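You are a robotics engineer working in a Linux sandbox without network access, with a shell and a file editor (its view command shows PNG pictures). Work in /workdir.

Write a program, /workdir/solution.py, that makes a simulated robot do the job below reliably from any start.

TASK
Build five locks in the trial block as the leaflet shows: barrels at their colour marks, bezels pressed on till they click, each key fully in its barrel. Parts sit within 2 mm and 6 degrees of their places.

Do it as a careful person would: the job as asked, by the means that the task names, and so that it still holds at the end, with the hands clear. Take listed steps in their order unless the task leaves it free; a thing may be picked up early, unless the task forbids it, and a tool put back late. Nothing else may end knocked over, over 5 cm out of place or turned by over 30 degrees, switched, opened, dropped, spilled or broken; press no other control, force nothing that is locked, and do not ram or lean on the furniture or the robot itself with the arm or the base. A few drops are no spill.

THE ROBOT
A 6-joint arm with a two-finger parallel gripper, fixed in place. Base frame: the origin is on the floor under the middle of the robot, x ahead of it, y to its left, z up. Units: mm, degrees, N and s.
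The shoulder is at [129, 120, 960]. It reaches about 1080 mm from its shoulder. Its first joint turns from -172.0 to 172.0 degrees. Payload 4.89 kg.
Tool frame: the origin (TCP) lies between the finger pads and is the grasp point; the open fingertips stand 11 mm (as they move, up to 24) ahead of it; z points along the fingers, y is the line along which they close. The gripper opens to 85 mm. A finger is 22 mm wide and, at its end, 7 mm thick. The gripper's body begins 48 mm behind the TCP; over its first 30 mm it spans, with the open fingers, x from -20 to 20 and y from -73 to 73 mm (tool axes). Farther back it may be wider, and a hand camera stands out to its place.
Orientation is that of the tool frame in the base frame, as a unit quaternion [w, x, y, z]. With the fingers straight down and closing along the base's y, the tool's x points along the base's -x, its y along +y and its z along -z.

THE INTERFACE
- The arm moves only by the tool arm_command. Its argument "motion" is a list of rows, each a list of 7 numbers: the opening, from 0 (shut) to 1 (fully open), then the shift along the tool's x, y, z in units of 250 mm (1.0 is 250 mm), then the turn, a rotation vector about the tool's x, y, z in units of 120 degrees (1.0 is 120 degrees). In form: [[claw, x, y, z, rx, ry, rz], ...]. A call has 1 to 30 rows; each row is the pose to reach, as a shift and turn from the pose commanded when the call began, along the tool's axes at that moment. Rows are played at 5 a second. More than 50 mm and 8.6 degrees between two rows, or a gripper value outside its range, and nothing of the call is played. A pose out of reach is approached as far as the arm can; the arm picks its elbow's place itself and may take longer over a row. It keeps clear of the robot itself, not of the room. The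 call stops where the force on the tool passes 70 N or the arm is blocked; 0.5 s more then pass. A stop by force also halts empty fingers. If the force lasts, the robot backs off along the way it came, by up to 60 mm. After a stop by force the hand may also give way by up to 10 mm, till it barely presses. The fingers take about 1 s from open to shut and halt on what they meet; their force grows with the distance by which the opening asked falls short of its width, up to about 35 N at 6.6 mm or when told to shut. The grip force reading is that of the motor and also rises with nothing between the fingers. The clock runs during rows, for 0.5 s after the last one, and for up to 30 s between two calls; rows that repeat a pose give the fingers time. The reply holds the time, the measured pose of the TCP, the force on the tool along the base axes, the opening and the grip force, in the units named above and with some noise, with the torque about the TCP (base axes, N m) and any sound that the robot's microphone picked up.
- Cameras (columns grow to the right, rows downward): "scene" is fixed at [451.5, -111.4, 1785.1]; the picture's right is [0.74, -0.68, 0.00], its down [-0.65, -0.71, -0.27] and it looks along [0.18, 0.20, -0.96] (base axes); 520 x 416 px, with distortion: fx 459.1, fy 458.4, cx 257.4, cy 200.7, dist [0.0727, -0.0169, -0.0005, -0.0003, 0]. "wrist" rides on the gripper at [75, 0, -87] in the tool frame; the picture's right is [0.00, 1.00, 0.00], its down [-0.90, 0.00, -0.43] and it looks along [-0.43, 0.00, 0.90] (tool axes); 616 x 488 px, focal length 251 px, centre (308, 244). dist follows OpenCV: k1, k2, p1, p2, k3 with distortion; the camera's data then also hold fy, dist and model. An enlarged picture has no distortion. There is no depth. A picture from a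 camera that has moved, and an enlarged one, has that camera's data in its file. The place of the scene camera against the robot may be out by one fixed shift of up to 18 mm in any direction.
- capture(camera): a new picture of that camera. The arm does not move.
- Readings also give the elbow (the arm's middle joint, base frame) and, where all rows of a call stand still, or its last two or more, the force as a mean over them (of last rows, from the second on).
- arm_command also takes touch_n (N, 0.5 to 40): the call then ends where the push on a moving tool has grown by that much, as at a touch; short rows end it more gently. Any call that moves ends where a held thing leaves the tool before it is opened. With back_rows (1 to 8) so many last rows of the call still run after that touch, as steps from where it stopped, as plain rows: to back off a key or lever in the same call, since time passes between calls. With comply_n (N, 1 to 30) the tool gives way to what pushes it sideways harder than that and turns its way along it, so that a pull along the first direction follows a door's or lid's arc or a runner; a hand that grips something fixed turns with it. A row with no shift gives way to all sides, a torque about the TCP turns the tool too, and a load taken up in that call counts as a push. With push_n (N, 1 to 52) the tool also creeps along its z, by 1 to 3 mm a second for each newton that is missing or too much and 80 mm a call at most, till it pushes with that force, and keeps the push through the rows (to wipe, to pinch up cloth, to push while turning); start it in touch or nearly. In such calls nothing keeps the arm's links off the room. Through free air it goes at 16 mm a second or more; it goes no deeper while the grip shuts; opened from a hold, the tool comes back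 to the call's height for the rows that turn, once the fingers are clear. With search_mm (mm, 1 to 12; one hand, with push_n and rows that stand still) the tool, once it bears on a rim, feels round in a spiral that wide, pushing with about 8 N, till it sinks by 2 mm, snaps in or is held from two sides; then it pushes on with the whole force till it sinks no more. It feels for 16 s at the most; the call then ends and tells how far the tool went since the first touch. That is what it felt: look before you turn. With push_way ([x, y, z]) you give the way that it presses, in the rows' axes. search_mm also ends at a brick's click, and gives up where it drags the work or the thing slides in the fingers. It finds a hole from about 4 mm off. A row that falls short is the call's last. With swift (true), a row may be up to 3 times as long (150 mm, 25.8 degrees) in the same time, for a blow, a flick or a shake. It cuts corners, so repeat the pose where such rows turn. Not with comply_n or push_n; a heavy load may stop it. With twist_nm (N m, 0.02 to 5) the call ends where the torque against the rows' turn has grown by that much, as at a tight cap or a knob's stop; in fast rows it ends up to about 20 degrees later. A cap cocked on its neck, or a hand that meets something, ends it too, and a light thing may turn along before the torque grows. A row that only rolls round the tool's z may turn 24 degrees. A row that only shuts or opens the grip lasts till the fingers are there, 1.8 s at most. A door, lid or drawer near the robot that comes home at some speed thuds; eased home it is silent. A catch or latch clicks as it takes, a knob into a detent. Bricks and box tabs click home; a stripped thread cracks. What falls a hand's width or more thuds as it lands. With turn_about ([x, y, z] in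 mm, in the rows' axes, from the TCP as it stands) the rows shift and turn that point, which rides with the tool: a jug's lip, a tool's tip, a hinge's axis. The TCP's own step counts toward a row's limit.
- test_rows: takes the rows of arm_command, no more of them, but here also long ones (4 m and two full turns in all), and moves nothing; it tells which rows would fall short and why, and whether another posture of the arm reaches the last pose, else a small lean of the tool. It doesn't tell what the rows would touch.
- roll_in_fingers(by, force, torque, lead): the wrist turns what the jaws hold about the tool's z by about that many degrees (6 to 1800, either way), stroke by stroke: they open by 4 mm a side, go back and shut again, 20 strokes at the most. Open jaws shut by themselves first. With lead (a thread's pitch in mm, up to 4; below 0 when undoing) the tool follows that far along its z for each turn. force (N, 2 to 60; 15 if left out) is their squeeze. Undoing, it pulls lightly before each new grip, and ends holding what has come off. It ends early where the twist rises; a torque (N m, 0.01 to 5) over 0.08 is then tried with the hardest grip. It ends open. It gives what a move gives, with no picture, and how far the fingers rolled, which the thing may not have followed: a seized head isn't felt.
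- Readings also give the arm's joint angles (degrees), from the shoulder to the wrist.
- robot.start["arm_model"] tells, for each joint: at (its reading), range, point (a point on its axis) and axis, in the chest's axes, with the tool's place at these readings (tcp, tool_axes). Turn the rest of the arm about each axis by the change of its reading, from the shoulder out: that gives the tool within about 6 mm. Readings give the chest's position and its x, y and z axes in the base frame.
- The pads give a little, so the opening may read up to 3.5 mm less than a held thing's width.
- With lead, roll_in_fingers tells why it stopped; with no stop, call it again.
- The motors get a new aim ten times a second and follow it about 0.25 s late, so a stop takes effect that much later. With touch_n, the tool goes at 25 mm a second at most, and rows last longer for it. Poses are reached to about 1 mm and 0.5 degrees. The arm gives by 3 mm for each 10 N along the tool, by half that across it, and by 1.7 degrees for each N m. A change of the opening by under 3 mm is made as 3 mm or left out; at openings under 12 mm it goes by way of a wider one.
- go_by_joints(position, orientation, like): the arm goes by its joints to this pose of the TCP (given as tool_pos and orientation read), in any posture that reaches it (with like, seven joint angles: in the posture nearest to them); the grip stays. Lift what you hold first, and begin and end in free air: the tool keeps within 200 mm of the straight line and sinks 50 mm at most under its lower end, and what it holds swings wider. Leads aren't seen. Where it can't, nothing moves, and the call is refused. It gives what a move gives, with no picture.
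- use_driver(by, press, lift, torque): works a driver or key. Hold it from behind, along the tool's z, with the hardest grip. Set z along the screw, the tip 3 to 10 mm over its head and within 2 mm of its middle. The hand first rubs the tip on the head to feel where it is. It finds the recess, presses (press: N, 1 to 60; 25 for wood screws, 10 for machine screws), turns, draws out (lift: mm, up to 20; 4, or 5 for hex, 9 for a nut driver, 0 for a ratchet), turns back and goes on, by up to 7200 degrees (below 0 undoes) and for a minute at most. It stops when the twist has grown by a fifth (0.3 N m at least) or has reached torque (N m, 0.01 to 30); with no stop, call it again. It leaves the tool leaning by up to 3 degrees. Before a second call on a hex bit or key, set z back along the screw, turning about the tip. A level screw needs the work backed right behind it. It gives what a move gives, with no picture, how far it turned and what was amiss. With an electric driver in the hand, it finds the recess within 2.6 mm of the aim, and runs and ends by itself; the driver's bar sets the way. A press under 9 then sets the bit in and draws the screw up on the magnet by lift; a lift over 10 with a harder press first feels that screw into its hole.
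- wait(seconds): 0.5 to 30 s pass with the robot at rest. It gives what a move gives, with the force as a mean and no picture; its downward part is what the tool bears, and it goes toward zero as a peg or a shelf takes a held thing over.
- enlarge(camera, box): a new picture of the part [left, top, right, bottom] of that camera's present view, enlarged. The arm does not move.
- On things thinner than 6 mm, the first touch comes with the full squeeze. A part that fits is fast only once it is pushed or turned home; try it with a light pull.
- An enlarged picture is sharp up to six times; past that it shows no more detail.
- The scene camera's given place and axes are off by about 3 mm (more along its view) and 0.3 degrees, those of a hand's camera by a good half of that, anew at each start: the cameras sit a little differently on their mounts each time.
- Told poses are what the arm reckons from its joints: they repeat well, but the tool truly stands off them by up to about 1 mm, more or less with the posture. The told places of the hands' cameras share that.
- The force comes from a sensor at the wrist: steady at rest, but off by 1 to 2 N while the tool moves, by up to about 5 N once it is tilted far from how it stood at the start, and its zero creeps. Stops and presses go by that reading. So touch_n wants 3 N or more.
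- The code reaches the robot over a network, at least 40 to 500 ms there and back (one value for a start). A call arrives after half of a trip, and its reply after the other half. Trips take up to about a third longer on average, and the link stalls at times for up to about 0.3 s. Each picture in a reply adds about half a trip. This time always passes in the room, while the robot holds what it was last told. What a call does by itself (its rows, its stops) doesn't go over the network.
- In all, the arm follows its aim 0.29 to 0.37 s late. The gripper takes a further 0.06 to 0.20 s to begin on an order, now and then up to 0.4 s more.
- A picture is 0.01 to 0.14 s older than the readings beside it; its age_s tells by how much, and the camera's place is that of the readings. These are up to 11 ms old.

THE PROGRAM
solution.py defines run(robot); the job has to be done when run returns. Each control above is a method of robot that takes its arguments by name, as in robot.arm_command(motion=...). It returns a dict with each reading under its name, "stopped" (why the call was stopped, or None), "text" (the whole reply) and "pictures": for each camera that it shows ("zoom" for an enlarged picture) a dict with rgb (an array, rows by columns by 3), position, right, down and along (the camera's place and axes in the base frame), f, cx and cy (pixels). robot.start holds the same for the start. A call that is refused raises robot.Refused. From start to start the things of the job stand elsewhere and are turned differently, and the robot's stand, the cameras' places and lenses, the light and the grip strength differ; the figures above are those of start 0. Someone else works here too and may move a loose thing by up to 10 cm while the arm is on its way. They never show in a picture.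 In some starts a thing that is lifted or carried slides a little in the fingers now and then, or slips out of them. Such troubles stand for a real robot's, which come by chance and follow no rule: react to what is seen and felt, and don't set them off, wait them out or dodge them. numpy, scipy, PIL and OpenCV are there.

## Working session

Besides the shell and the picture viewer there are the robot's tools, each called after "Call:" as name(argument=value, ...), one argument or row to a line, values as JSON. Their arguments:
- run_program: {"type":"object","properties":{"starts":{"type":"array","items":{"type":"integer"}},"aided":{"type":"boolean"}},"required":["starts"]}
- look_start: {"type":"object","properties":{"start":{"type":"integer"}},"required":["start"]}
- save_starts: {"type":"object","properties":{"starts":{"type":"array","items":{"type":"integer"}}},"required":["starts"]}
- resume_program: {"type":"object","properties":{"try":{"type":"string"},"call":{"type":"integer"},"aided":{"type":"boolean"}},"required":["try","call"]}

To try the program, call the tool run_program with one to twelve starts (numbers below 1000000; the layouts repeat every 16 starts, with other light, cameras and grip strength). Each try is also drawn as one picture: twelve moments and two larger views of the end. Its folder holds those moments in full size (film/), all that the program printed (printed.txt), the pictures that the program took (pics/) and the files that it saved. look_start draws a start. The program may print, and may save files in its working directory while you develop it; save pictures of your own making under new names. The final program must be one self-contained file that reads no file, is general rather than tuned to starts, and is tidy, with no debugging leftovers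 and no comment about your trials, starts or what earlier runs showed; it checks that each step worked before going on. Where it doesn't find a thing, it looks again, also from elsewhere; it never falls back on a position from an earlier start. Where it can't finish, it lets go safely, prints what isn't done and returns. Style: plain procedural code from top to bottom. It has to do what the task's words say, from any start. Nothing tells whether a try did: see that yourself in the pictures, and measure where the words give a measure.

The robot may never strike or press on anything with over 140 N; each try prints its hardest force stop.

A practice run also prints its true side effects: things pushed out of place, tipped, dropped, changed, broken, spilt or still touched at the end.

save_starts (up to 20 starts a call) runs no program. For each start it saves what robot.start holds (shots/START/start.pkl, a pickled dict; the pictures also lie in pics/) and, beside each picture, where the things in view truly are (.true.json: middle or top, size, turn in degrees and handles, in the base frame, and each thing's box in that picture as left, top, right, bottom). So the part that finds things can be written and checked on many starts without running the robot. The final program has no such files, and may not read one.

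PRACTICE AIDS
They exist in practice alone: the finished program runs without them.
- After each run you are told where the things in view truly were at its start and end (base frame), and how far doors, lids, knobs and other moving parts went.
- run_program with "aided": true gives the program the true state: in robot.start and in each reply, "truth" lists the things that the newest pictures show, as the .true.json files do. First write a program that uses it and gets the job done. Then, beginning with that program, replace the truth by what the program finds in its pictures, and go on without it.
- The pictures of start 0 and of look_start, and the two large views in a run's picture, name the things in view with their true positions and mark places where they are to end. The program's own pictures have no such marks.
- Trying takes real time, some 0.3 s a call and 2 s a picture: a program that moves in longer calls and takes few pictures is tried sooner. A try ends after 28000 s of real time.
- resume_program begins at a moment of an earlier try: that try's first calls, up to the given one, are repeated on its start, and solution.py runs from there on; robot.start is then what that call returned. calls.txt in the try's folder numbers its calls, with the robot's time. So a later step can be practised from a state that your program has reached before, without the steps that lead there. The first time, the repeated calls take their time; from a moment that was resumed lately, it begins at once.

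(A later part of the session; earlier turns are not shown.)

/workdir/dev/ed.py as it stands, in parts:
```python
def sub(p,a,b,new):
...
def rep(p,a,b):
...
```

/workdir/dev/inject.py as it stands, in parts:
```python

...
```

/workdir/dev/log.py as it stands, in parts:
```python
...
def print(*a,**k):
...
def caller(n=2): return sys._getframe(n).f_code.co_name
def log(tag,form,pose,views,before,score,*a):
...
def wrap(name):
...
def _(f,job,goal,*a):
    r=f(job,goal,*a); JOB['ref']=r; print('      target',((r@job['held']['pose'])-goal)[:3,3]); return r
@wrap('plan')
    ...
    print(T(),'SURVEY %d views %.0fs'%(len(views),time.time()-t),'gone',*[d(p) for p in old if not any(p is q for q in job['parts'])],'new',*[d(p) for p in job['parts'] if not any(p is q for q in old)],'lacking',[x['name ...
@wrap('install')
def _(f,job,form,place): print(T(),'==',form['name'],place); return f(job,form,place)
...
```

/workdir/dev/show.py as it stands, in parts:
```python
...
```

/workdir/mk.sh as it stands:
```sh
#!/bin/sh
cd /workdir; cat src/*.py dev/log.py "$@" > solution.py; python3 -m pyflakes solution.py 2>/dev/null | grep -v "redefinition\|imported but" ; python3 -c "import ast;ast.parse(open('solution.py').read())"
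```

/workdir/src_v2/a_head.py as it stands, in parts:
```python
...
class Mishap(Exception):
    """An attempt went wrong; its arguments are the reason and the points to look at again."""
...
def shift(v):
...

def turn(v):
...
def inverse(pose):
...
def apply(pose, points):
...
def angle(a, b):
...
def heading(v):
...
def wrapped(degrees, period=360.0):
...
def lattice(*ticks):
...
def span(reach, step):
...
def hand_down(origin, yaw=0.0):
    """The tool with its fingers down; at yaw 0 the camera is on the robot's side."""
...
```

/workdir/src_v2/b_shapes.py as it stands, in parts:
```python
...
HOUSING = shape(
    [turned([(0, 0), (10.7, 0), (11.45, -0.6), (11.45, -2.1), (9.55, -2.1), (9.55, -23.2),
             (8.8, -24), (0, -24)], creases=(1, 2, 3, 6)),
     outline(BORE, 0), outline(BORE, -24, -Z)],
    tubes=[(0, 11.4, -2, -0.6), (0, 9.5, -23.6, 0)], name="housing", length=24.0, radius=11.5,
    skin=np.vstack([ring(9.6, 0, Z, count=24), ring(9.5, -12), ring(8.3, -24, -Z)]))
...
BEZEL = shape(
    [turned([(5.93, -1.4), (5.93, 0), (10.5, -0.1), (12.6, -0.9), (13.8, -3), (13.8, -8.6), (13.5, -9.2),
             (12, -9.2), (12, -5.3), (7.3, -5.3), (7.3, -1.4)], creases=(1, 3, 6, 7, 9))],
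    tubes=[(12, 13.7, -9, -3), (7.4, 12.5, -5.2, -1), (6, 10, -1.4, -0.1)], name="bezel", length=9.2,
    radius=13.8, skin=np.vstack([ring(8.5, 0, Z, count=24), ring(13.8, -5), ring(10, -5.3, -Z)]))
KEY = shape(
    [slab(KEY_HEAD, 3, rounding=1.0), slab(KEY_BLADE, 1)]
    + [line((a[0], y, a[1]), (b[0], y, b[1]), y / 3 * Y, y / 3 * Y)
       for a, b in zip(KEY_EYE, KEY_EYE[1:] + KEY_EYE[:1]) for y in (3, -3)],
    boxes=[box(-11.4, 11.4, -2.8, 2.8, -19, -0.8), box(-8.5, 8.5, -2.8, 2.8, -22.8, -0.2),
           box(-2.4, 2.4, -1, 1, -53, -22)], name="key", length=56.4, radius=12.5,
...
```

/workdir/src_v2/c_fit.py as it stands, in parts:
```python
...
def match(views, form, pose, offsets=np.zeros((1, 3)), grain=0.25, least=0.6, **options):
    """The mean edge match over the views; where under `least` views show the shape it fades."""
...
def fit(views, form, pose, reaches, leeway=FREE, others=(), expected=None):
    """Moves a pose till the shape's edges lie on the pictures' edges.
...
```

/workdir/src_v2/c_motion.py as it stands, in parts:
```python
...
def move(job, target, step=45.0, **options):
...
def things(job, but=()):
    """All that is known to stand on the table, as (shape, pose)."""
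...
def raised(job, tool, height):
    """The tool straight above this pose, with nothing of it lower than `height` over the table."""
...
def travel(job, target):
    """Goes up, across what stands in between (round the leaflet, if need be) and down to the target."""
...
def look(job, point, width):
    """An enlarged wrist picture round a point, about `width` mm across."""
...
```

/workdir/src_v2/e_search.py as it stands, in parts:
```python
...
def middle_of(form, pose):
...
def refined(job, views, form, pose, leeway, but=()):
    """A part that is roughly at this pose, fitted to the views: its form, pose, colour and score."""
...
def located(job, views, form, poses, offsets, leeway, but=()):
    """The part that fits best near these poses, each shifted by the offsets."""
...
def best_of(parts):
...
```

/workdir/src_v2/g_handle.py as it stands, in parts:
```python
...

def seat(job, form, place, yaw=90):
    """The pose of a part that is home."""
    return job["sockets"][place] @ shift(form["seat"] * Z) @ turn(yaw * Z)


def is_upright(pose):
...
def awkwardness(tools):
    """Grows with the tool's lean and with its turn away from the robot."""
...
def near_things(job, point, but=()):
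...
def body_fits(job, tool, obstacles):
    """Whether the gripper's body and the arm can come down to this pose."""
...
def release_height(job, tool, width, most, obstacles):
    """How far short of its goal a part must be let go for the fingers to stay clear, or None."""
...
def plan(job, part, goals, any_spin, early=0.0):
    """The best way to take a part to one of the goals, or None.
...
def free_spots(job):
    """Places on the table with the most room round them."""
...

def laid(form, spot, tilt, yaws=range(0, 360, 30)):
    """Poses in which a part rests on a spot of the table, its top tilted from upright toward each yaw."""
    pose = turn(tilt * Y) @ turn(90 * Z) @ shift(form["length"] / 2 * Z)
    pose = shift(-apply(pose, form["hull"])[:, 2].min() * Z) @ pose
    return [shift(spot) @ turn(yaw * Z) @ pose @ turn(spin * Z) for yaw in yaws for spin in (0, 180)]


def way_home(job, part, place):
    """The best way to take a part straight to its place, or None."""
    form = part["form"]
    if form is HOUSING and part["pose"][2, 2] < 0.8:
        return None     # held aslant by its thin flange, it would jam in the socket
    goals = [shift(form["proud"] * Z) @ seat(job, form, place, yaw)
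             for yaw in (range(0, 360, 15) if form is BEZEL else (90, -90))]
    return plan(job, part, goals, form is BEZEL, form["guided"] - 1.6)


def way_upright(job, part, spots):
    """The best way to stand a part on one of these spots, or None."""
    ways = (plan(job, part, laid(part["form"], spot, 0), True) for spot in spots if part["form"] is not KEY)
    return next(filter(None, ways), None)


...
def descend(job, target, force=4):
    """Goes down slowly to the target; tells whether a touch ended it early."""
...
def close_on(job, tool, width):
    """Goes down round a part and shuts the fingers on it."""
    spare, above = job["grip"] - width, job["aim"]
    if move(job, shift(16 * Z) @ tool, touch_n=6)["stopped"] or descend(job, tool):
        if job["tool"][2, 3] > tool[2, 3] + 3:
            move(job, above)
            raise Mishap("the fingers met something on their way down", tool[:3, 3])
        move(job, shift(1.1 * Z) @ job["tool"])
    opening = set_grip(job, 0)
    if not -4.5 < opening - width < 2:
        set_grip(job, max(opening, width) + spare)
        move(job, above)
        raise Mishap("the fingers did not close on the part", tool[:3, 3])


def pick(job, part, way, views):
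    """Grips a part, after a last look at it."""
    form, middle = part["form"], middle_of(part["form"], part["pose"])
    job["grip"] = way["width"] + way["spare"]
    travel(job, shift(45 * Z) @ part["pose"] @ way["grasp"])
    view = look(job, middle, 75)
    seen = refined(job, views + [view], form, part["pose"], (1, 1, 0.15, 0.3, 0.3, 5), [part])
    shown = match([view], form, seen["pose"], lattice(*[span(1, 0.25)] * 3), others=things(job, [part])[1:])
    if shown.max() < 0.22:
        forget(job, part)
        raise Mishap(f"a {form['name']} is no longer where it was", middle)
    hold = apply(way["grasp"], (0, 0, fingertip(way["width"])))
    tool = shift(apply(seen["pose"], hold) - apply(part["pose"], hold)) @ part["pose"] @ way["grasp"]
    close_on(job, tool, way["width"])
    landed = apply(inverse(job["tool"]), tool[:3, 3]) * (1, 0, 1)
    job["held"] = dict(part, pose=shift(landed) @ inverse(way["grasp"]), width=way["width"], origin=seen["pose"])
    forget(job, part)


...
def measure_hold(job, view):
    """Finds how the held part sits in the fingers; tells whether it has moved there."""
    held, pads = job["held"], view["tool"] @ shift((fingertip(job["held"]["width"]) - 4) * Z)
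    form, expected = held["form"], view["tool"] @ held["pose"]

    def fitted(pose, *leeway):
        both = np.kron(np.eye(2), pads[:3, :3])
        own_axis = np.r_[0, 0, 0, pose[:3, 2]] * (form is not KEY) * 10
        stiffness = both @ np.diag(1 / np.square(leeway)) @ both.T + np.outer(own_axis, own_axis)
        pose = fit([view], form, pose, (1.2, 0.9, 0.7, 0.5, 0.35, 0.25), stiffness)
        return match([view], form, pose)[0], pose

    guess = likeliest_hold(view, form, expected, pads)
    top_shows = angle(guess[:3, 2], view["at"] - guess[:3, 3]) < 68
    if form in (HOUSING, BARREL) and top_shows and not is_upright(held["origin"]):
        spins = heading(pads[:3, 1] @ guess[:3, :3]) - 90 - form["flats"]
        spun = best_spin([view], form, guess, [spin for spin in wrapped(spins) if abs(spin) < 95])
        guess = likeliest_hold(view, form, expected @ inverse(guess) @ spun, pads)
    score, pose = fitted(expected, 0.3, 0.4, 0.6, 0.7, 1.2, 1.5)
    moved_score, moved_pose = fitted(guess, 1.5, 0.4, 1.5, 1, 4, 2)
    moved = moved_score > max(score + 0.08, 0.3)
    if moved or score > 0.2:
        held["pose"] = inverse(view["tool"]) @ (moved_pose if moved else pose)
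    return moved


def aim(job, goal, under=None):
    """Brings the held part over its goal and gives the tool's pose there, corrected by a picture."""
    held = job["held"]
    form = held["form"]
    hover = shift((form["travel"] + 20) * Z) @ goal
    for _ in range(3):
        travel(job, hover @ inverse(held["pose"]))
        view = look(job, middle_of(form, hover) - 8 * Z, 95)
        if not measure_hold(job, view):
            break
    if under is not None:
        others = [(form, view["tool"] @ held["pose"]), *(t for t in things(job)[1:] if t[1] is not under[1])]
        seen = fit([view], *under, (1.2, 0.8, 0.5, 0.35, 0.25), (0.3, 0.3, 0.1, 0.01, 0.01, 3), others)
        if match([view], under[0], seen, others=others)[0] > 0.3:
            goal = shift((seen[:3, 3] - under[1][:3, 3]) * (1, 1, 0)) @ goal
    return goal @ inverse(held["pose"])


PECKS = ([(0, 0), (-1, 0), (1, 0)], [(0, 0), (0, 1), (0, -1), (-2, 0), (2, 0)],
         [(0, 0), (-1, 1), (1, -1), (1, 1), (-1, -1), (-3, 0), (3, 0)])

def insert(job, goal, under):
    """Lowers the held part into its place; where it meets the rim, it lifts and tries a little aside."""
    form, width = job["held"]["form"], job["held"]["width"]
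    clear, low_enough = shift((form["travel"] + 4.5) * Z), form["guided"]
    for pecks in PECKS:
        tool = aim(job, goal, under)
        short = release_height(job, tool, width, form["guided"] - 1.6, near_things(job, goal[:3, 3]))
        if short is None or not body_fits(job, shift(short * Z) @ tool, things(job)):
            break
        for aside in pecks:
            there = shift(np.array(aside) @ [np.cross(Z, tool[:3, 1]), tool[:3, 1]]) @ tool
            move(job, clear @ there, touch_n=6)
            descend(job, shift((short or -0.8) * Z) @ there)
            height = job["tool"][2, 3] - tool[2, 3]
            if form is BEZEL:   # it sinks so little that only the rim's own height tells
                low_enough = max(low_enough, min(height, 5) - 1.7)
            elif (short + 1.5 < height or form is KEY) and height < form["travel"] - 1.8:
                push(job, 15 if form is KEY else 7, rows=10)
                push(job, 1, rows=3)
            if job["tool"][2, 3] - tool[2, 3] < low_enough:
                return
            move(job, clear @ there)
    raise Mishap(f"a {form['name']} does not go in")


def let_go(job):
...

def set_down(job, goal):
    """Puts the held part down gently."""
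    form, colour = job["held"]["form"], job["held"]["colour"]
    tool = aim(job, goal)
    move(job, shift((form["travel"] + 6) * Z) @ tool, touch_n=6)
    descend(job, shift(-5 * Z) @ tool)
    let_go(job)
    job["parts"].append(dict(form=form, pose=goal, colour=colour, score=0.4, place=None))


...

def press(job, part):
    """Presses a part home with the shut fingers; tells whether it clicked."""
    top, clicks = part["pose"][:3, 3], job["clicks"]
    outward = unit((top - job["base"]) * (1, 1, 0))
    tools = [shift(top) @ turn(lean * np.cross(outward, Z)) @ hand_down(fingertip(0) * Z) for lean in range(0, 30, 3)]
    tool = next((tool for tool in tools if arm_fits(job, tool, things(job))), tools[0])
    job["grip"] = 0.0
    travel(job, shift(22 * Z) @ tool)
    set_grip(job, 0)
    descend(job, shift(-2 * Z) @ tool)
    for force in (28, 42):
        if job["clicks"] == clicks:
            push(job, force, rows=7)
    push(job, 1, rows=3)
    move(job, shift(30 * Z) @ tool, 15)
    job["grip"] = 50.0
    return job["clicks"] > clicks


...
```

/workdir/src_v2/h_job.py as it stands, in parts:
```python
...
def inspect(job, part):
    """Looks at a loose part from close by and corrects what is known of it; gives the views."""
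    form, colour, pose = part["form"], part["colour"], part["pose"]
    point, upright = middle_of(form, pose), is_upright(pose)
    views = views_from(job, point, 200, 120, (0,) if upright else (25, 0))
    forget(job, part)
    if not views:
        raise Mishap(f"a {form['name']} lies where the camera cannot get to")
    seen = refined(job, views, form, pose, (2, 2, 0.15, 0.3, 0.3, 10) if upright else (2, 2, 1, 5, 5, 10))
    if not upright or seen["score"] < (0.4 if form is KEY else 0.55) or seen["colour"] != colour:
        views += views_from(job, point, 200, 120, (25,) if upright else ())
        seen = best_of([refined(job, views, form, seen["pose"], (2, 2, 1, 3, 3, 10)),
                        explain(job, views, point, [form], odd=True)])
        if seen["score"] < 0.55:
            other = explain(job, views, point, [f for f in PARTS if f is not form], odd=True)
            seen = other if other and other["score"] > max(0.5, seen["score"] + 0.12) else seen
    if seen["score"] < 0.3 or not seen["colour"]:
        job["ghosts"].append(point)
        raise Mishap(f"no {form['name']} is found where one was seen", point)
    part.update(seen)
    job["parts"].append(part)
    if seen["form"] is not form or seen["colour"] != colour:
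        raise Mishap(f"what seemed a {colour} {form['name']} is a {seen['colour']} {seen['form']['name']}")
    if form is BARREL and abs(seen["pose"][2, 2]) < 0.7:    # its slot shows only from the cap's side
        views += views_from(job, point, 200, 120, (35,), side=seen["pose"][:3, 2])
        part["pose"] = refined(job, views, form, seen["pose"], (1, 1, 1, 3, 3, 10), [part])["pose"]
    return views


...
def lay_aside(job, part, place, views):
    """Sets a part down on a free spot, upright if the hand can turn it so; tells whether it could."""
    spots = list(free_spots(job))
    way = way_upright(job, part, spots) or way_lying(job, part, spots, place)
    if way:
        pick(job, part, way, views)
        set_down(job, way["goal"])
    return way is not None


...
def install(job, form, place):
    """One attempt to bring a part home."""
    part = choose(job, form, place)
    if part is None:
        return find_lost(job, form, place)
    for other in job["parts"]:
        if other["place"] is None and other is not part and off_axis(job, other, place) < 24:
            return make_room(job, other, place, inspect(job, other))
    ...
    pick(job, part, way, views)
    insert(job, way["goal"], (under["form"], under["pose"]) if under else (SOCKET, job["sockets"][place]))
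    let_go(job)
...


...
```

View /workdir/runs/020_start51/film.png

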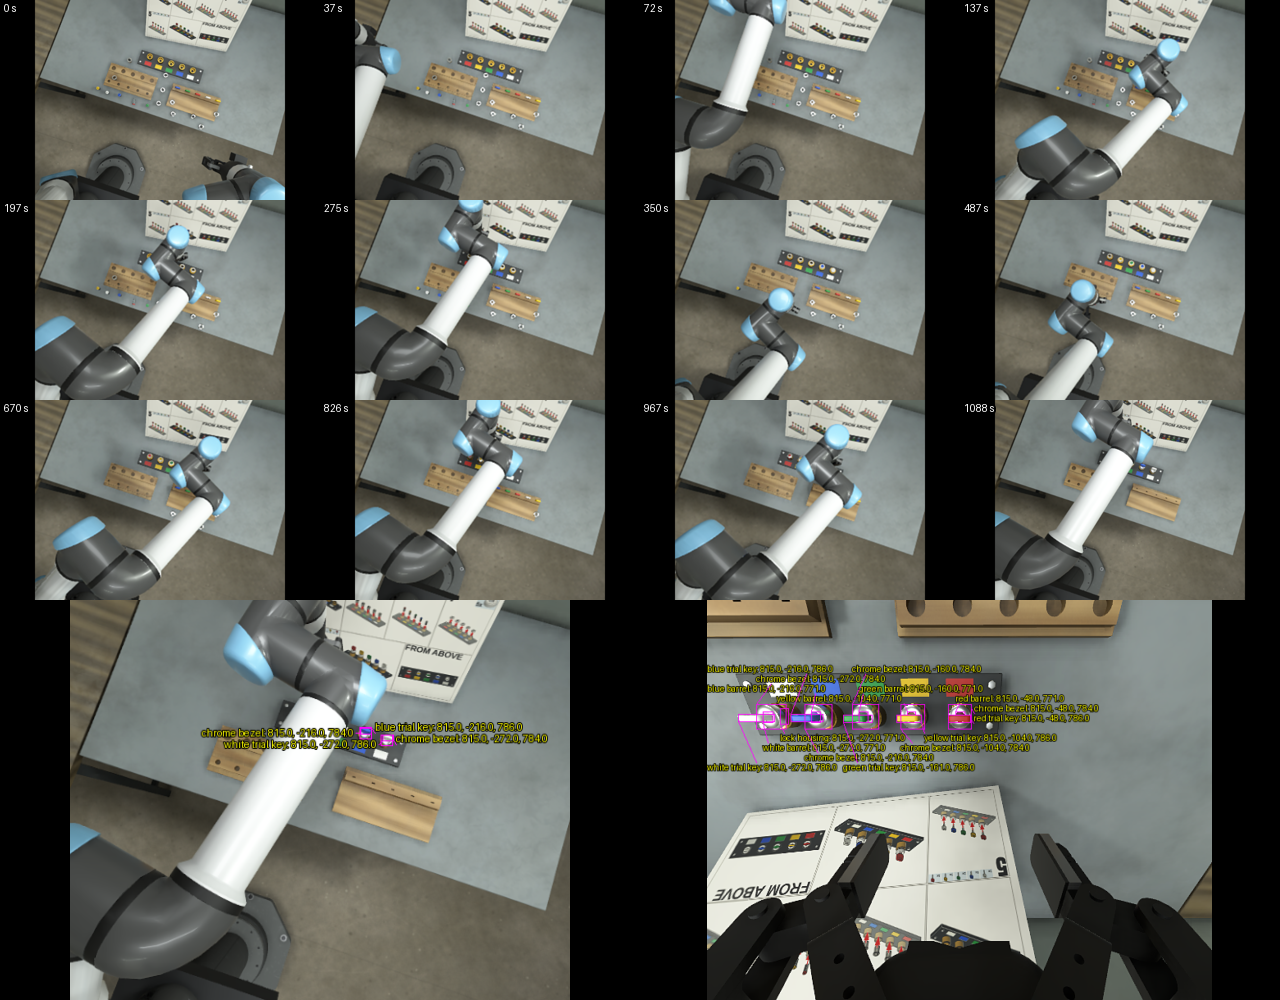

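```bash
cd /workdir && python3 dev/show.py runs/020_start51 0.7 3 37 41 43 46 51 53; sed -n '218,232p' runs/020_start51/calls.txt
```

```text
218 420.6 s arm_command
219 421.1 s enlarge
220 423.6 s arm_command
221 426.1 s arm_command
222 428.4 s arm_command
223 430.6 s arm_command
224 432.0 s arm_command
225 434.6 s arm_command
226 435.0 s enlarge
227 436.9 s arm_command
228 437.5 s enlarge
229 439.4 s arm_command
230 439.9 s enlarge
231 442.1 s arm_command
232 442.6 s enlarge
```

View /workdir/pics/a.png

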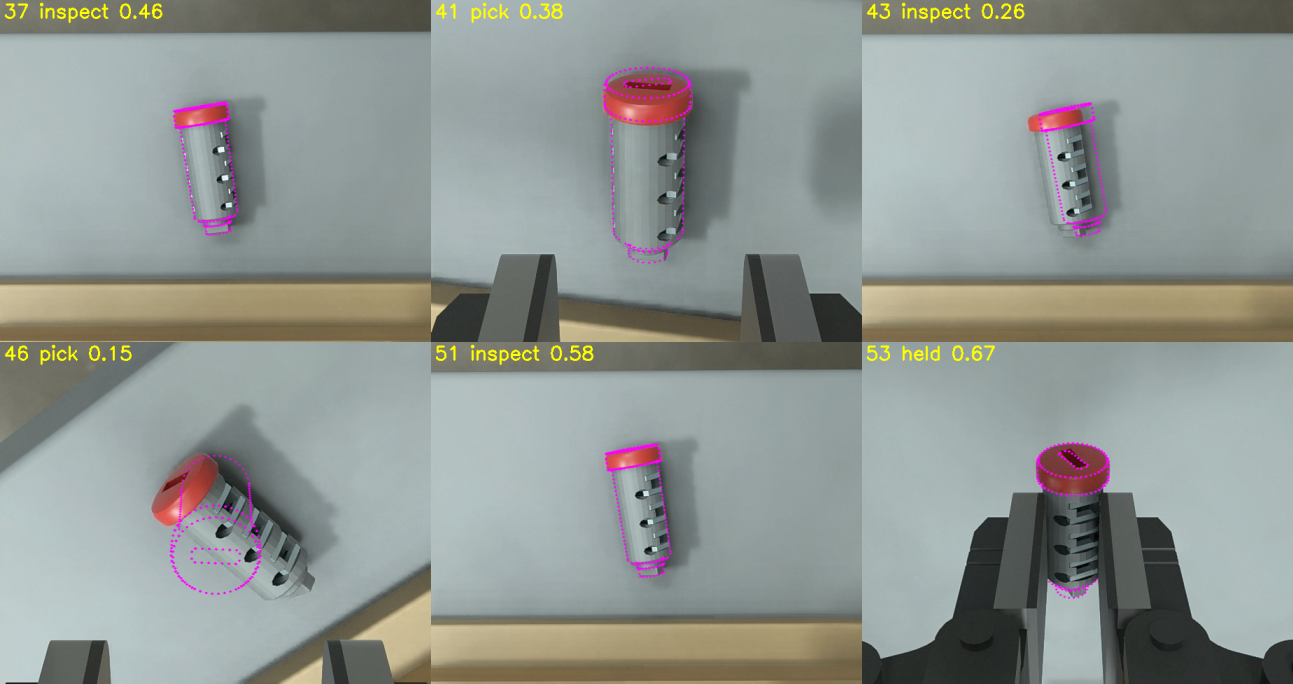

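```bash
cd /workdir && python3 - <<'E'
exec(open('dev/ed.py').read())
g='src/g_handle.py'
sub(g,'def aim(job','PECKS =','''def handiest(job, goals, early):
    """The goal to which the hand best brings what it holds, and how far short of it it must let go."""
    held, obstacles = job["held"], things(job)
    tools = np.array(goals) @ inverse(held["pose"])
    for k in np.argsort(awkwardness(tools)):
        short = release_height(job, tools[k], held["width"], early, near_things(job, goals[k][:3, 3]))
        if short is not None and body_fits(job, shift(short * Z) @ tools[k], obstacles):
            return goals[k], short
    raise Mishap(f"a {held['form']['name']} sits too askew in the fingers")


def aim(job, goals, early, under=None):
    """Brings the held part over one of the goals and looks at it.

    Gives the goal, corrected by what is under it, and how far short of it the part must be let go.
    """
    held, form = job["held"], job["held"]["form"]
    for _ in range(4):
        goal, short = handiest(job, goals, early)
        hover = shift((form["travel"] + 20) * Z) @ goal
        travel(job, hover @ inverse(held["pose"]))
        view = look(job, middle_of(form, hover) - 8 * Z, 95)
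        if not measure_hold(job, view):
            break
    else:
        raise Mishap(f"a {form['name']} does not stay put in the fingers")
    if under is not None:
        others = [(form, view["tool"] @ held["pose"]), *(t for t in things(job)[1:] if t[1] is not under[1])]
        seen = fit([view], *under, (1.2, 0.8, 0.5, 0.35, 0.25), (0.3, 0.3, 0.1, 0.01, 0.01, 3), others)
        if match([view], under[0], seen, others=others)[0] > 0.3:
            goal = shift((seen[:3, 3] - under[1][:3, 3]) * (1, 1, 0)) @ goal
    return goal, short


''')
sub(g,'def insert(','        for aside in pecks','''def insert(job, place, under):
    """Lowers the held part into its place; where it meets the rim, it lifts and tries a little aside."""
    form = job["held"]["form"]
    clear, low_enough = shift((form["travel"] + 4.5) * Z), form["guided"]
    for pecks in PECKS:
        goal, short = aim(job, seats(job, form, place), form["guided"] - 1.6, under)
        tool = goal @ inverse(job["held"]["pose"])
''')
sub(g,'def set_down(','def press(','''def set_down(job, goals):
    """Puts the held part down gently at one of the goals, turned about its own axis as is handiest."""
    held, form = job["held"], job["held"]["form"]
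    spins = range(0, 360, 180 if form is KEY else 15)
    goal, _ = aim(job, [goal @ turn(spin * Z) for goal in goals for spin in spins], 4.5)
    tool = goal @ inverse(held["pose"])
    move(job, shift((form["travel"] + 6) * Z) @ tool, touch_n=6)
    descend(job, shift(-5 * Z) @ tool)
    let_go(job)
    job["parts"].append(dict(form=form, pose=goal, colour=held["colour"], score=0.4, place=None))


def empty_hand(job):
    """Stands the held part on a free spot, or else lays it there, or else puts it down just as it is held."""
    form, spots = job["held"]["form"], list(free_spots(job))
    for tilt in (88,) if form is KEY else (0, 88):
        try:
            return set_down(job, [goal for spot in spots for goal in laid(form, spot, tilt)[:1 if tilt == 0 else None]])
        except Mishap:
            if job["held"] is None:
                raise
    held = job["held"]
    travel(job, raised(job, hand_down(spots[0]), 20))
    descend(job, shift(-25 * Z) @ job["aim"])
    point = (job["tool"] @ held["pose"])[:3, 3]
    let_go(job)
    raise Mishap(f"a {form['name']} had to be put down askew", point)


''')
sub(g,'def laid(','def way_upright','''def laid(form, spot, tilt, yaws=range(0, 360, 30)):
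    """Poses in which a part rests on a spot of the table, its top tilted from upright toward each yaw."""
    pose = turn(tilt * Y) @ turn(90 * Z) @ shift(form["length"] / 2 * Z)
    pose = shift(-apply(pose, form["hull"])[:, 2].min() * Z) @ pose
    return [shift(spot) @ turn(yaw * Z) @ pose @ turn(spin * Z) for yaw in yaws for spin in (0, 180)]


def seats(job, form, place):
    """The poses to which a part may be lowered in its place."""
    return [shift(form["proud"] * Z) @ seat(job, form, place) @ turn(spin * Z)
            for spin in range(0, 360, 15 if form is BEZEL else 180)]


def way_home(job, part, place):
    """The best way to take a part straight to its place, or None."""
    form = part["form"]
    if form is HOUSING and part["pose"][2, 2] < 0.8:
        return None     # held aslant by its thin flange, it would jam in the socket
    return plan(job, part, seats(job, form, place), form is BEZEL, form["guided"] - 1.6)


''')
rep(g,'''def seat(job, form, place, yaw=90):''','''def seat(job, form, place):''')
rep(g,'''shift(form["seat"] * Z) @ turn(yaw * Z)''','''shift(form["seat"] * Z) @ turn(90 * Z)''')
rep(g,'-4.5 < opening - width < 2:','-4.5 < opening - width < 3.5:')
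rep(g,''', width=way["width"], origin=seen["pose"])''',''', width=way["width"], stood=is_upright(part["pose"]))''')
rep(g,'''not is_upright(held["origin"])''','''not held["stood"]''')
h='src/h_job.py'
rep(h,'set_down(job, way["goal"])','set_down(job, [way["goal"]])')
rep(h,'insert(job, way["goal"], ','insert(job, place, ')
rep(h,'''    seen = refined(job, views, form, pose, (2, 2, 0.15, 0.3, 0.3, 10) if upright else (2, 2, 1, 5, 5, 10))
''','''    leeway = (2, 2, 0.15, 0.3, 0.3, 10) if upright else (2, 2, 1, 5, 5, 10)
    seen = best_of([refined(job, views, form, pose, leeway),
                    located(job, views, form, [pose], lattice(span(9, 0.6), span(9, 0.6), [0]), leeway)])
''')
rep('dev/log.py','''    r=f(job,goal,*a); JOB['ref']=r; print('      target',((r@job['held']['pose'])-goal)[:3,3]); return r''','''    r=f(job,goal,*a); t=JOB['ref']=r[0]@inverse(job['held']['pose']); print('      target',min(((r[0]-g)[:3,3] for g in goal),key=np.linalg.norm),'short',r[1],'tilt %.0f yaw %.0f'%(angle(t[:3,2],-Z),wrapped(heading(t[:3,1])-90))); return r''')
rep('dev/log.py',"""@wrap('install')""","""@wrap('set_grip')
def _(f,job,o):
    r=f(job,o)
    if caller(3)=='close_on' and o==0: print('      shut',r)
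    return r
@wrap('install')""")
E
grep -n "seat(" src/*.py | grep -v "def \|see_seat"; grep -n origin src/g_handle.py src/h_job.py; ./mk.sh dev/inject.py; cat dev/inject.py | tail -1
```

```text
src/g_handle.py:109:    return [shift(form["proud"] * Z) @ seat(job, form, place) @ turn(spin * Z)
src/h_job.py:51:    goal, leeway = seat(job, form, place), (0.8, 0.8, 2, 0.7, 0.7, 10)
src/h_job.py:75:    goal, colour = seat(job, form, place), colour_for(job, form, place)
DROPS=dict(housing=(2,),barrel=(2,),bezel=(2,),key=(1,4))
```

Call:
run_program(
  starts=[100,101,107,108,97,98],
)

```text
start 100: the program ran to its end; ended at 2649 s after 1872 calls; force stops 0; side effects: none; picture: runs/021_start100/film.png
truly, at the start (base frame, mm): lock housing middle [561.0, 9.0, 752.0], turned 66.0 degrees; red barrel middle [578.0, -88.0, 756.0], turned 128.0 degrees; lock housing middle [551.0, -210.0, 752.0], turned 153.0 degrees; yellow barrel middle [630.0, 231.0, 756.0], turned 129.0 degrees; lock housing middle [775.0, 72.0, 752.0], turned -110.0 degrees; green barrel middle [664.0, -119.0, 764.0], turned 76.0 degrees; lock housing middle [700.0, 216.0, 752.0], turned -159.0 degrees; blue barrel middle [635.0, 5.0, 764.0], turned -90.0 degrees; lock housing middle [585.0, -132.0, 752.0], turned 18.0 degrees; white barrel middle [692.0, 170.0, 756.0], turned 61.0 degrees; chrome bezel middle [697.0, -165.0, 745.0], turned -165.0 degrees; red trial key middle [699.0, -333.0, 776.0], turned -95.0 degrees; chrome bezel middle [622.0, -302.0, 753.0], turned -122.0 degrees; yellow trial key middle [691.0, -433.0, 776.0], turned -95.0 degrees; chrome bezel middle [562.0, -355.0, 745.0], turned -170.0 degrees; green trial key middle [703.0, -283.0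, 776.0], turned -95.0 degrees
truly, at the end (base frame, mm): red barrel middle [815.0, -48.0, 771.0], turned 88.0 degrees; lock housing middle [815.0, -48.0, 771.0], turned 90.0 degrees; chrome bezel middle [815.0, -272.0, 784.0], turned -140.0 degrees; red trial key middle [699.0, -333.0, 776.0], turned -95.0 degrees; chrome bezel middle [693.0, 239.0, 745.0], turned -104.0 degrees; chrome bezel middle [815.0, -160.0, 784.0], turned -176.0 degrees; green trial key middle [905.0, -190.0, 751.0], turned -21.0 degrees; chrome bezel middle [815.0, -216.0, 784.0], turned -102.0 degrees; chrome bezel middle [815.0, -104.0, 784.0], turned -94.0 degrees; white trial key middle [757.0, -292.0, 751.0], turned -74.0 degrees; leaflet middle [1043.0, -34.0, 873.0], turned -103.0 degrees; key board middle [664.0, -330.0, 755.0], turned -95.0 degrees; barrel board middle [670.0, 5.0, 750.0], turned -90.0 degrees
Trying again: slipped
Trying again: the fingers did not close on the part
Trying again: the fingers did not close on the part
Trying again: a housing does not go in
Trying again: slipped
Trying again: slipped
Trying again: a bezel does not go in
Trying again: a bezel does not go in
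Trying again: a bezel does not go in
Trying again: a bezel does not go in
Trying again: a bezel does not go in
Trying again: a bezel does not go in
Trying again: a bezel does not go in
Trying again: a bezel does not go in
Trying again: a bezel does not go in
Trying again: a bezel does not go in
Trying again: a bezel does not go in
Trying again: a bezel does not go in
Trying again: a bezel does not go in
Trying again: slipped
Trying again: no key is found where one was seen
Trying again: the fingers did not close on the part
Trying again: no key is found where one was seen
Trying again: slipped
Trying again: a key cannot be gripped
Trying again: a key cannot be gripped
Trying again: a key cannot be gripped
Trying again: no key is found where one was seen
Trying again: the fingers did not close on the part
Trying again: the fingers did not close on the part
Trying again: a key cannot be gripped
Trying again: a key cannot be gripped
Trying again: a key cannot be gripped
Trying again: a key cannot be gripped
Trying again: no key is found where one was seen
Trying again: no key is found where one was seen
Trying again: no key is found where one was seen
Trying again: no key is found where one was seen
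Trying again: a key cannot be gripped
Trying again: a key cannot be gripped
Trying again: a key cannot be gripped
Trying again: a key cannot be gripped
Not done: bezel 5, key 1, key 3, key 5
real 4156 s

start 101: the program ran to its end; ended at 1081 s after 654 calls; force stops 0; side effects: none; picture: runs/021_start101/film.png
truly, at the start (base frame, mm): lock housing middle [601.0, -39.0, 752.0], turned 126.0 degrees; red barrel middle [728.0, 56.0, 764.0], turned 29.0 degrees; lock housing middle [647.0, 180.0, 752.0], turned 13.0 degrees; yellow barrel middle [701.0, 304.0, 756.0], turned -84.0 degrees; lock housing middle [777.0, -68.0, 752.0], turned -12.0 degrees; green barrel middle [721.0, -67.0, 756.0], turned -9.0 degrees; lock housing middle [910.0, 122.0, 752.0], turned -21.0 degrees; blue barrel middle [625.0, 134.0, 756.0], turned -140.0 degrees; lock housing middle [854.0, 168.0, 752.0], turned -21.0 degrees; white barrel middle [736.0, 184.0, 764.0], turned 40.0 degrees; chrome bezel middle [733.0, -137.0, 753.0], turned -58.0 degrees; red trial key middle [769.0, -237.0, 776.0], turned -93.0 degrees; chrome bezel middle [642.0, -170.0, 745.0], turned 104.0 degrees; yellow trial key middle [764.0, -337.0, 776.0], turned -93.0 degrees; chrome bezel middle [636.0, -278.0, 745.0], turned -96.0 degrees; green trial key middle [771.0, -187.0, 776.0], turned -93.0 degrees
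truly, at the end (base frame, mm): red barrel middle [865.0, 52.0, 771.0], turned 91.0 degrees; yellow barrel middle [865.0, -4.0, 771.0], turned -91.0 degrees; lock housing middle [865.0, -173.0, 771.0], turned -90.0 degrees; green barrel middle [865.0, -60.0, 771.0], turned -91.0 degrees; lock housing middle [865.0, -116.0, 771.0], turned -90.0 degrees; blue barrel middle [865.0, -116.0, 771.0], turned -89.0 degrees; white barrel middle [865.0, -172.0, 771.0], turned 89.0 degrees; chrome bezel middle [865.0, -173.0, 784.0], turned -57.0 degrees; red trial key middle [865.0, 52.0, 786.0], turned -91.0 degrees; chrome bezel middle [865.0, -60.0, 784.0], turned 112.0 degrees; yellow trial key middle [865.0, -5.0, 786.0], turned -91.0 degrees; chrome bezel middle [865.0, -4.0, 784.0], turned -91.0 degrees; green trial key middle [865.0, -61.0, 786.0], turned -92.0 degrees; chrome bezel middle [821.0, -124.0, 757.0], turned -170.0 degrees; blue trial key middle [865.0, -117.0, 786.0], turned -90.0 degrees; chrome bezel middle [865.0, 52.0, 784.0], turned 44.0 degrees
Trying again: slipped
Trying again: slipped
Trying again: slipped
Trying again: slipped
Trying again: slipped
All five locks are built.
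real 1552 s

start 107: the program ran to its end; ended at 2961 s after 1631 calls; force stops 0; side effects: none; picture: runs/021_start107/film.png
truly, at the start (base frame, mm): lock housing middle [789.0, 237.0, 752.0], turned 127.0 degrees; red barrel middle [735.0, 5.0, 764.0], turned -90.0 degrees; lock housing middle [930.0, 177.0, 752.0], turned 13.0 degrees; yellow barrel middle [733.0, 229.0, 756.0], turned -145.0 degrees; lock housing middle [774.0, -150.0, 752.0], turned -140.0 degrees; green barrel middle [788.0, -100.0, 756.0], turned -85.0 degrees; lock housing middle [724.0, -160.0, 752.0], turned 148.0 degrees; blue barrel middle [681.0, -47.0, 756.0], turned -130.0 degrees; lock housing middle [876.0, 90.0, 752.0], turned -42.0 degrees; white barrel middle [659.0, 68.0, 756.0], turned -177.0 degrees; chrome bezel middle [673.0, -123.0, 745.0], turned 176.0 degrees; red trial key middle [818.0, -320.0, 776.0], turned -90.0 degrees; chrome bezel middle [666.0, -276.0, 745.0], turned -176.0 degrees; yellow trial key middle [818.0, -420.0, 776.0], turned -90.0 degrees; chrome bezel middle [748.0, -318.0, 753.0], turned -90.0 degrees; green trial key middle [819.0, -270.0, 776.0], turned -90.0 degrees
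truly, at the end (base frame, mm): lock housing middle [915.0, 2.0, 771.0], turned 90.0 degrees; red barrel middle [915.0, 2.0, 771.0], turned -91.0 degrees; lock housing middle [915.0, -54.0, 771.0], turned 90.0 degrees; yellow barrel middle [915.0, -54.0, 771.0], turned -90.0 degrees; green barrel middle [915.0, -110.0, 771.0], turned -91.0 degrees; blue barrel middle [915.0, -166.0, 771.0], turned -89.0 degrees; lock housing middle [915.0, -110.0, 771.0], turned -90.0 degrees; white barrel middle [915.0, -222.0, 771.0], turned -90.0 degrees; chrome bezel middle [713.0, 269.0, 745.0], turned 164.0 degrees; red trial key middle [818.0, -320.0, 776.0], turned -90.0 degrees; chrome bezel middle [915.0, -166.0, 784.0], turned 177.0 degrees; yellow trial key middle [915.0, -55.0, 786.0], turned -89.0 degrees; chrome bezel middle [915.0, -222.0, 784.0], turned -88.0 degrees; green trial key middle [915.0, -111.0, 786.0], turned -90.0 degrees; chrome bezel middle [915.0, -110.0, 784.0], turned -158.0 degrees; blue trial key middle [915.0, -166.0, 786.0], turned -90.0 degrees
Trying again: slipped
Trying again: slipped
Trying again: the fingers met something on their way down
Trying again: the fingers met something on their way down
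Trying again: slipped
Trying again: a bezel does not go in
Trying again: a bezel does not go in
Trying again: a bezel does not go in
Trying again: a bezel does not go in
Trying again: a bezel does not go in
Trying again: a bezel does not go in
Trying again: a bezel does not go in
Trying again: a bezel does not go in
Trying again: a bezel does not go in
Trying again: a bezel does not go in
Trying again: a bezel does not go in
Trying again: a bezel does not go in
Trying again: a bezel does not go in
Trying again: slipped
Trying again: no key is found where one was seen
Trying again: the fingers did not close on the part
Trying again: no key is found where one was seen
Trying again: slipped
Trying again: no key is found where one was seen
Trying again: no key is found where one was seen
Trying again: no key is found where one was seen
Trying again: no key is found where one was seen
Trying again: no key is found where one was seen
Trying again: no key is found where one was seen
Trying again: no key is found where one was seen
Trying again: no key is found where one was seen
Not done: bezel 5, key 1, key 5
real 4285 s

start 108: the program ran to its end; ended at 1967 s after 1124 calls; force stops 0; side effects: none; picture: runs/021_start108/film.png
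truly, at the start (base frame, mm): lock housing middle [827.0, -153.0, 760.0], turned 137.0 degrees; red barrel middle [826.0, -62.0, 764.0], turned 19.0 degrees; lock housing middle [832.0, -102.0, 760.0], turned 94.0 degrees; yellow barrel middle [853.0, 234.0, 756.0], turned 141.0 degrees; lock housing middle [822.0, -203.0, 752.0], turned 47.0 degrees; green barrel middle [723.0, -19.0, 756.0], turned -103.0 degrees; lock housing middle [726.0, -91.0, 752.0], turned -66.0 degrees; blue barrel middle [733.0, 67.0, 756.0], turned -117.0 degrees; lock housing middle [1013.0, 126.0, 752.0], turned 113.0 degrees; white barrel middle [942.0, 142.0, 756.0], turned -5.0 degrees; chrome bezel middle [757.0, -211.0, 745.0], turned 73.0 degrees; red trial key middle [871.0, -392.0, 776.0], turned -86.0 degrees; chrome bezel middle [798.0, -347.0, 753.0], turned -86.0 degrees; yellow trial key middle [879.0, -492.0, 776.0], turned -86.0 degrees; chrome bezel middle [731.0, -273.0, 745.0], turned -115.0 degrees; green trial key middle [868.0, -342.0, 776.0], turned -86.0 degrees
truly, at the end (base frame, mm): green barrel middle [965.0, -160.0, 771.0], turned -91.0 degrees; lock housing middle [965.0, -160.0, 771.0], turned -90.0 degrees; blue barrel middle [764.0, 180.0, 747.0], turned 104.0 degrees; chrome bezel middle [863.0, -183.0, 745.0], turned 80.0 degrees; red trial key middle [965.0, -48.0, 786.0], turned -90.0 degrees; yellow trial key middle [1070.0, -312.0, 743.0], turned 26.0 degrees; chrome bezel middle [965.0, -104.0, 784.0], turned -112.0 degrees; chrome bezel middle [965.0, -48.0, 784.0], turned -16.0 degrees; leaflet middle [1187.0, -166.0, 873.0], turned -88.0 degrees; key board middle [836.0, -394.0, 755.0], turned -86.0 degrees; barrel board middle [827.0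, -34.0, 750.0], turned -93.0 degrees
Trying again: slipped
Trying again: a housing sits too askew in the fingers
Trying again: slipped
Trying again: a barrel sits too askew in the fingers
Trying again: a barrel sits too askew in the fingers
Trying again: a barrel sits too askew in the fingers
Trying again: a barrel sits too askew in the fingers
Trying again: a barrel sits too askew in the fingers
Trying again: a barrel sits too askew in the fingers
Trying again: a barrel sits too askew in the fingers
Trying again: a barrel sits too askew in the fingers
Trying again: a barrel sits too askew in the fingers
Trying again: a barrel sits too askew in the fingers
Trying again: a barrel sits too askew in the fingers
Trying again: slipped
Trying again: a bezel cannot be gripped
Trying again: a bezel cannot be gripped
Trying again: a bezel cannot be gripped
Trying again: a bezel cannot be gripped
Trying again: a bezel cannot be gripped
Trying again: a bezel cannot be gripped
Trying again: a bezel cannot be gripped
Trying again: a bezel cannot be gripped
Trying again: a bezel cannot be gripped
Trying again: a bezel cannot be gripped
Trying again: a bezel cannot be gripped
Trying again: slipped
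Trying again: a key cannot be gripped
Trying again: slipped
Trying again: a key cannot be gripped
Trying again: a key cannot be gripped
Trying again: a key cannot be gripped
Trying again: a key sits too askew in the fingers
Trying again: a key sits too askew in the fingers
Trying again: a key sits too askew in the fingers
Trying again: a key cannot be gripped
Trying again: a key cannot be gripped
Trying again: a key cannot be gripped
Trying again: a key cannot be gripped
Trying again: a key cannot be gripped
Trying again: a key cannot be gripped
Trying again: a key cannot be gripped
Trying again: a key cannot be gripped
Not done: barrel 2, bezel 2, bezel 3, key 2, key 3, key 4
real 2744 s

start 97: the program ran to its end; ended at 2027 s after 1148 calls; force stops 0; side effects: none; picture: runs/021_start97/film.png
truly, at the start (base frame, mm): lock housing middle [649.0, -141.0, 752.0], turned 124.0 degrees; red barrel middle [712.0, 35.0, 764.0], turned 170.0 degrees; lock housing middle [843.0, 235.0, 752.0], turned 155.0 degrees; yellow barrel middle [753.0, 258.0, 756.0], turned -32.0 degrees; lock housing middle [695.0, 246.0, 752.0], turned 103.0 degrees; green barrel middle [752.0, -144.0, 756.0], turned -123.0 degrees; lock housing middle [635.0, -93.0, 752.0], turned -68.0 degrees; blue barrel middle [634.0, 125.0, 756.0], turned 28.0 degrees; lock housing middle [624.0, -363.0, 752.0], turned -112.0 degrees; white barrel middle [715.0, 158.0, 764.0], turned -83.0 degrees; chrome bezel middle [695.0, -243.0, 753.0], turned -64.0 degrees; red trial key middle [782.0, -301.0, 776.0], turned -81.0 degrees; chrome bezel middle [615.0, -208.0, 745.0], turned -86.0 degrees; yellow trial key middle [799.0, -400.0, 776.0], turned -81.0 degrees; chrome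 bezel middle [677.0, -320.0, 749.0], turned -136.0 degrees; green trial key middle [774.0, -252.0, 776.0], turned -81.0 degrees
truly, at the end (base frame, mm): yellow barrel middle [865.0, -54.0, 771.0], turned -90.0 degrees; blue barrel middle [865.0, -166.0, 771.0], turned 91.0 degrees; white barrel middle [865.0, -222.0, 771.0], turned -90.0 degrees; chrome bezel middle [865.0, -166.0, 784.0], turned -57.0 degrees; red trial key middle [865.0, 2.0, 786.0], turned -90.0 degrees; chrome bezel middle [865.0, -110.0, 784.0], turned -86.0 degrees; yellow trial key middle [807.0, -213.0, 749.0], turned -174.0 degrees; chrome bezel middle [865.0, 2.0, 784.0], turned -147.0 degrees; green trial key middle [865.0, -110.0, 786.0], turned -90.0 degrees; chrome bezel middle [865.0, -222.0, 784.0], turned 169.0 degrees; blue trial key middle [865.0, -166.0, 786.0], turned -90.0 degrees; chrome bezel middle [865.0, -54.0, 784.0], turned -59.0 degrees; white trial key middle [892.0, -275.0, 755.0], turned -45.0 degrees; key board middle [748.0, -307.0, 755.0], turned -81.0 degrees; leaflet middle [1091.0, -17.0, 873.0], turned -75.0 degrees; barrel board middle [720.0, 55.0, 750.0], turned -90.0 degrees
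Trying again: slipped
Trying again: slipped
Trying again: slipped
Trying again: slipped
Trying again: no key is found where one was seen
Trying again: no key is found where one was seen
Trying again: slipped
Trying again: a key cannot be gripped
Trying again: a key cannot be gripped
Trying again: a key cannot be gripped
Trying again: no key is found where one was seen
Trying again: a key cannot be gripped
Trying again: a key cannot be gripped
Trying again: a key cannot be gripped
Trying again: a key cannot be gripped
Trying again: no key is found where one was seen
Trying again: a key cannot be gripped
Trying again: a key cannot be gripped
Trying again: a key cannot be gripped
Trying again: a key cannot be gripped
Not done: key 1, key 4
real 3001 s

start 98: the program ran to its end; ended at 1844 s after 1003 calls; force stops 0; side effects: none; picture: runs/021_start98/film.png
truly, at the start (base frame, mm): lock housing middle [847.0, 33.0, 752.0], turned -175.0 degrees; red barrel middle [685.0, -95.0, 764.0], turned -90.0 degrees; lock housing middle [710.0, 147.0, 752.0], turned -147.0 degrees; yellow barrel middle [630.0, 134.0, 756.0], turned -138.0 degrees; lock housing middle [613.0, -244.0, 752.0], turned 137.0 degrees; green barrel middle [790.0, -190.0, 756.0], turned 21.0 degrees; lock housing middle [807.0, -17.0, 752.0], turned 28.0 degrees; blue barrel middle [670.0, -199.0, 756.0], turned -163.0 degrees; lock housing middle [627.0, -173.0, 752.0], turned 143.0 degrees; white barrel middle [623.0, -117.0, 756.0], turned 94.0 degrees; chrome bezel middle [619.0, -300.0, 745.0], turned -2.0 degrees; red trial key middle [755.0, -376.0, 776.0], turned -90.0 degrees; chrome bezel middle [685.0, -325.0, 753.0], turned -90.0 degrees; yellow trial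 key middle [755.0, -476.0, 776.0], turned -90.0 degrees; chrome bezel middle [648.0, -375.0, 749.0], turned 128.0 degrees; green trial key middle [755.0, -326.0, 776.0], turned -90.0 degrees
truly, at the end (base frame, mm): red barrel middle [865.0, -98.0, 771.0], turned -90.0 degrees; lock housing middle [865.0, -98.0, 771.0], turned -90.0 degrees; white barrel middle [865.0, -322.0, 771.0], turned 90.0 degrees; chrome bezel middle [865.0, -266.0, 784.0], turned -8.0 degrees; red trial key middle [865.0, -98.0, 786.0], turned -90.0 degrees; chrome bezel middle [865.0, -322.0, 784.0], turned -88.0 degrees; yellow trial key middle [865.0, -155.0, 786.0], turned -90.0 degrees; chrome bezel middle [648.0, -375.0, 749.0], turned 128.0 degrees; green trial key middle [865.0, -210.0, 786.0], turned -90.0 degrees; chrome bezel middle [865.0, -210.0, 784.0], turned 151.0 degrees; blue trial key middle [865.0, -267.0, 786.0], turned -90.0 degrees; chrome bezel middle [865.0, -155.0, 784.0], turned 158.0 degrees; white trial key middle [838.0, 171.0, 753.0], turned -98.0 degrees; key board middle [720.0, -376.0, 755.0], turned -90.0 degrees; barrel board middle [720.0, -45.0, 750.0], turned -90.0 degrees; leaflet middle [1069.0, -232.0, 873.0], turned -80.0 degrees
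Trying again: slipped
Trying again: slipped
Trying again: slipped
Trying again: a bezel is no longer where it was
Trying again: slipped
Trying again: slipped
Trying again: a key slipped out of the fingers
Not done: key 1
real 2658 s
```

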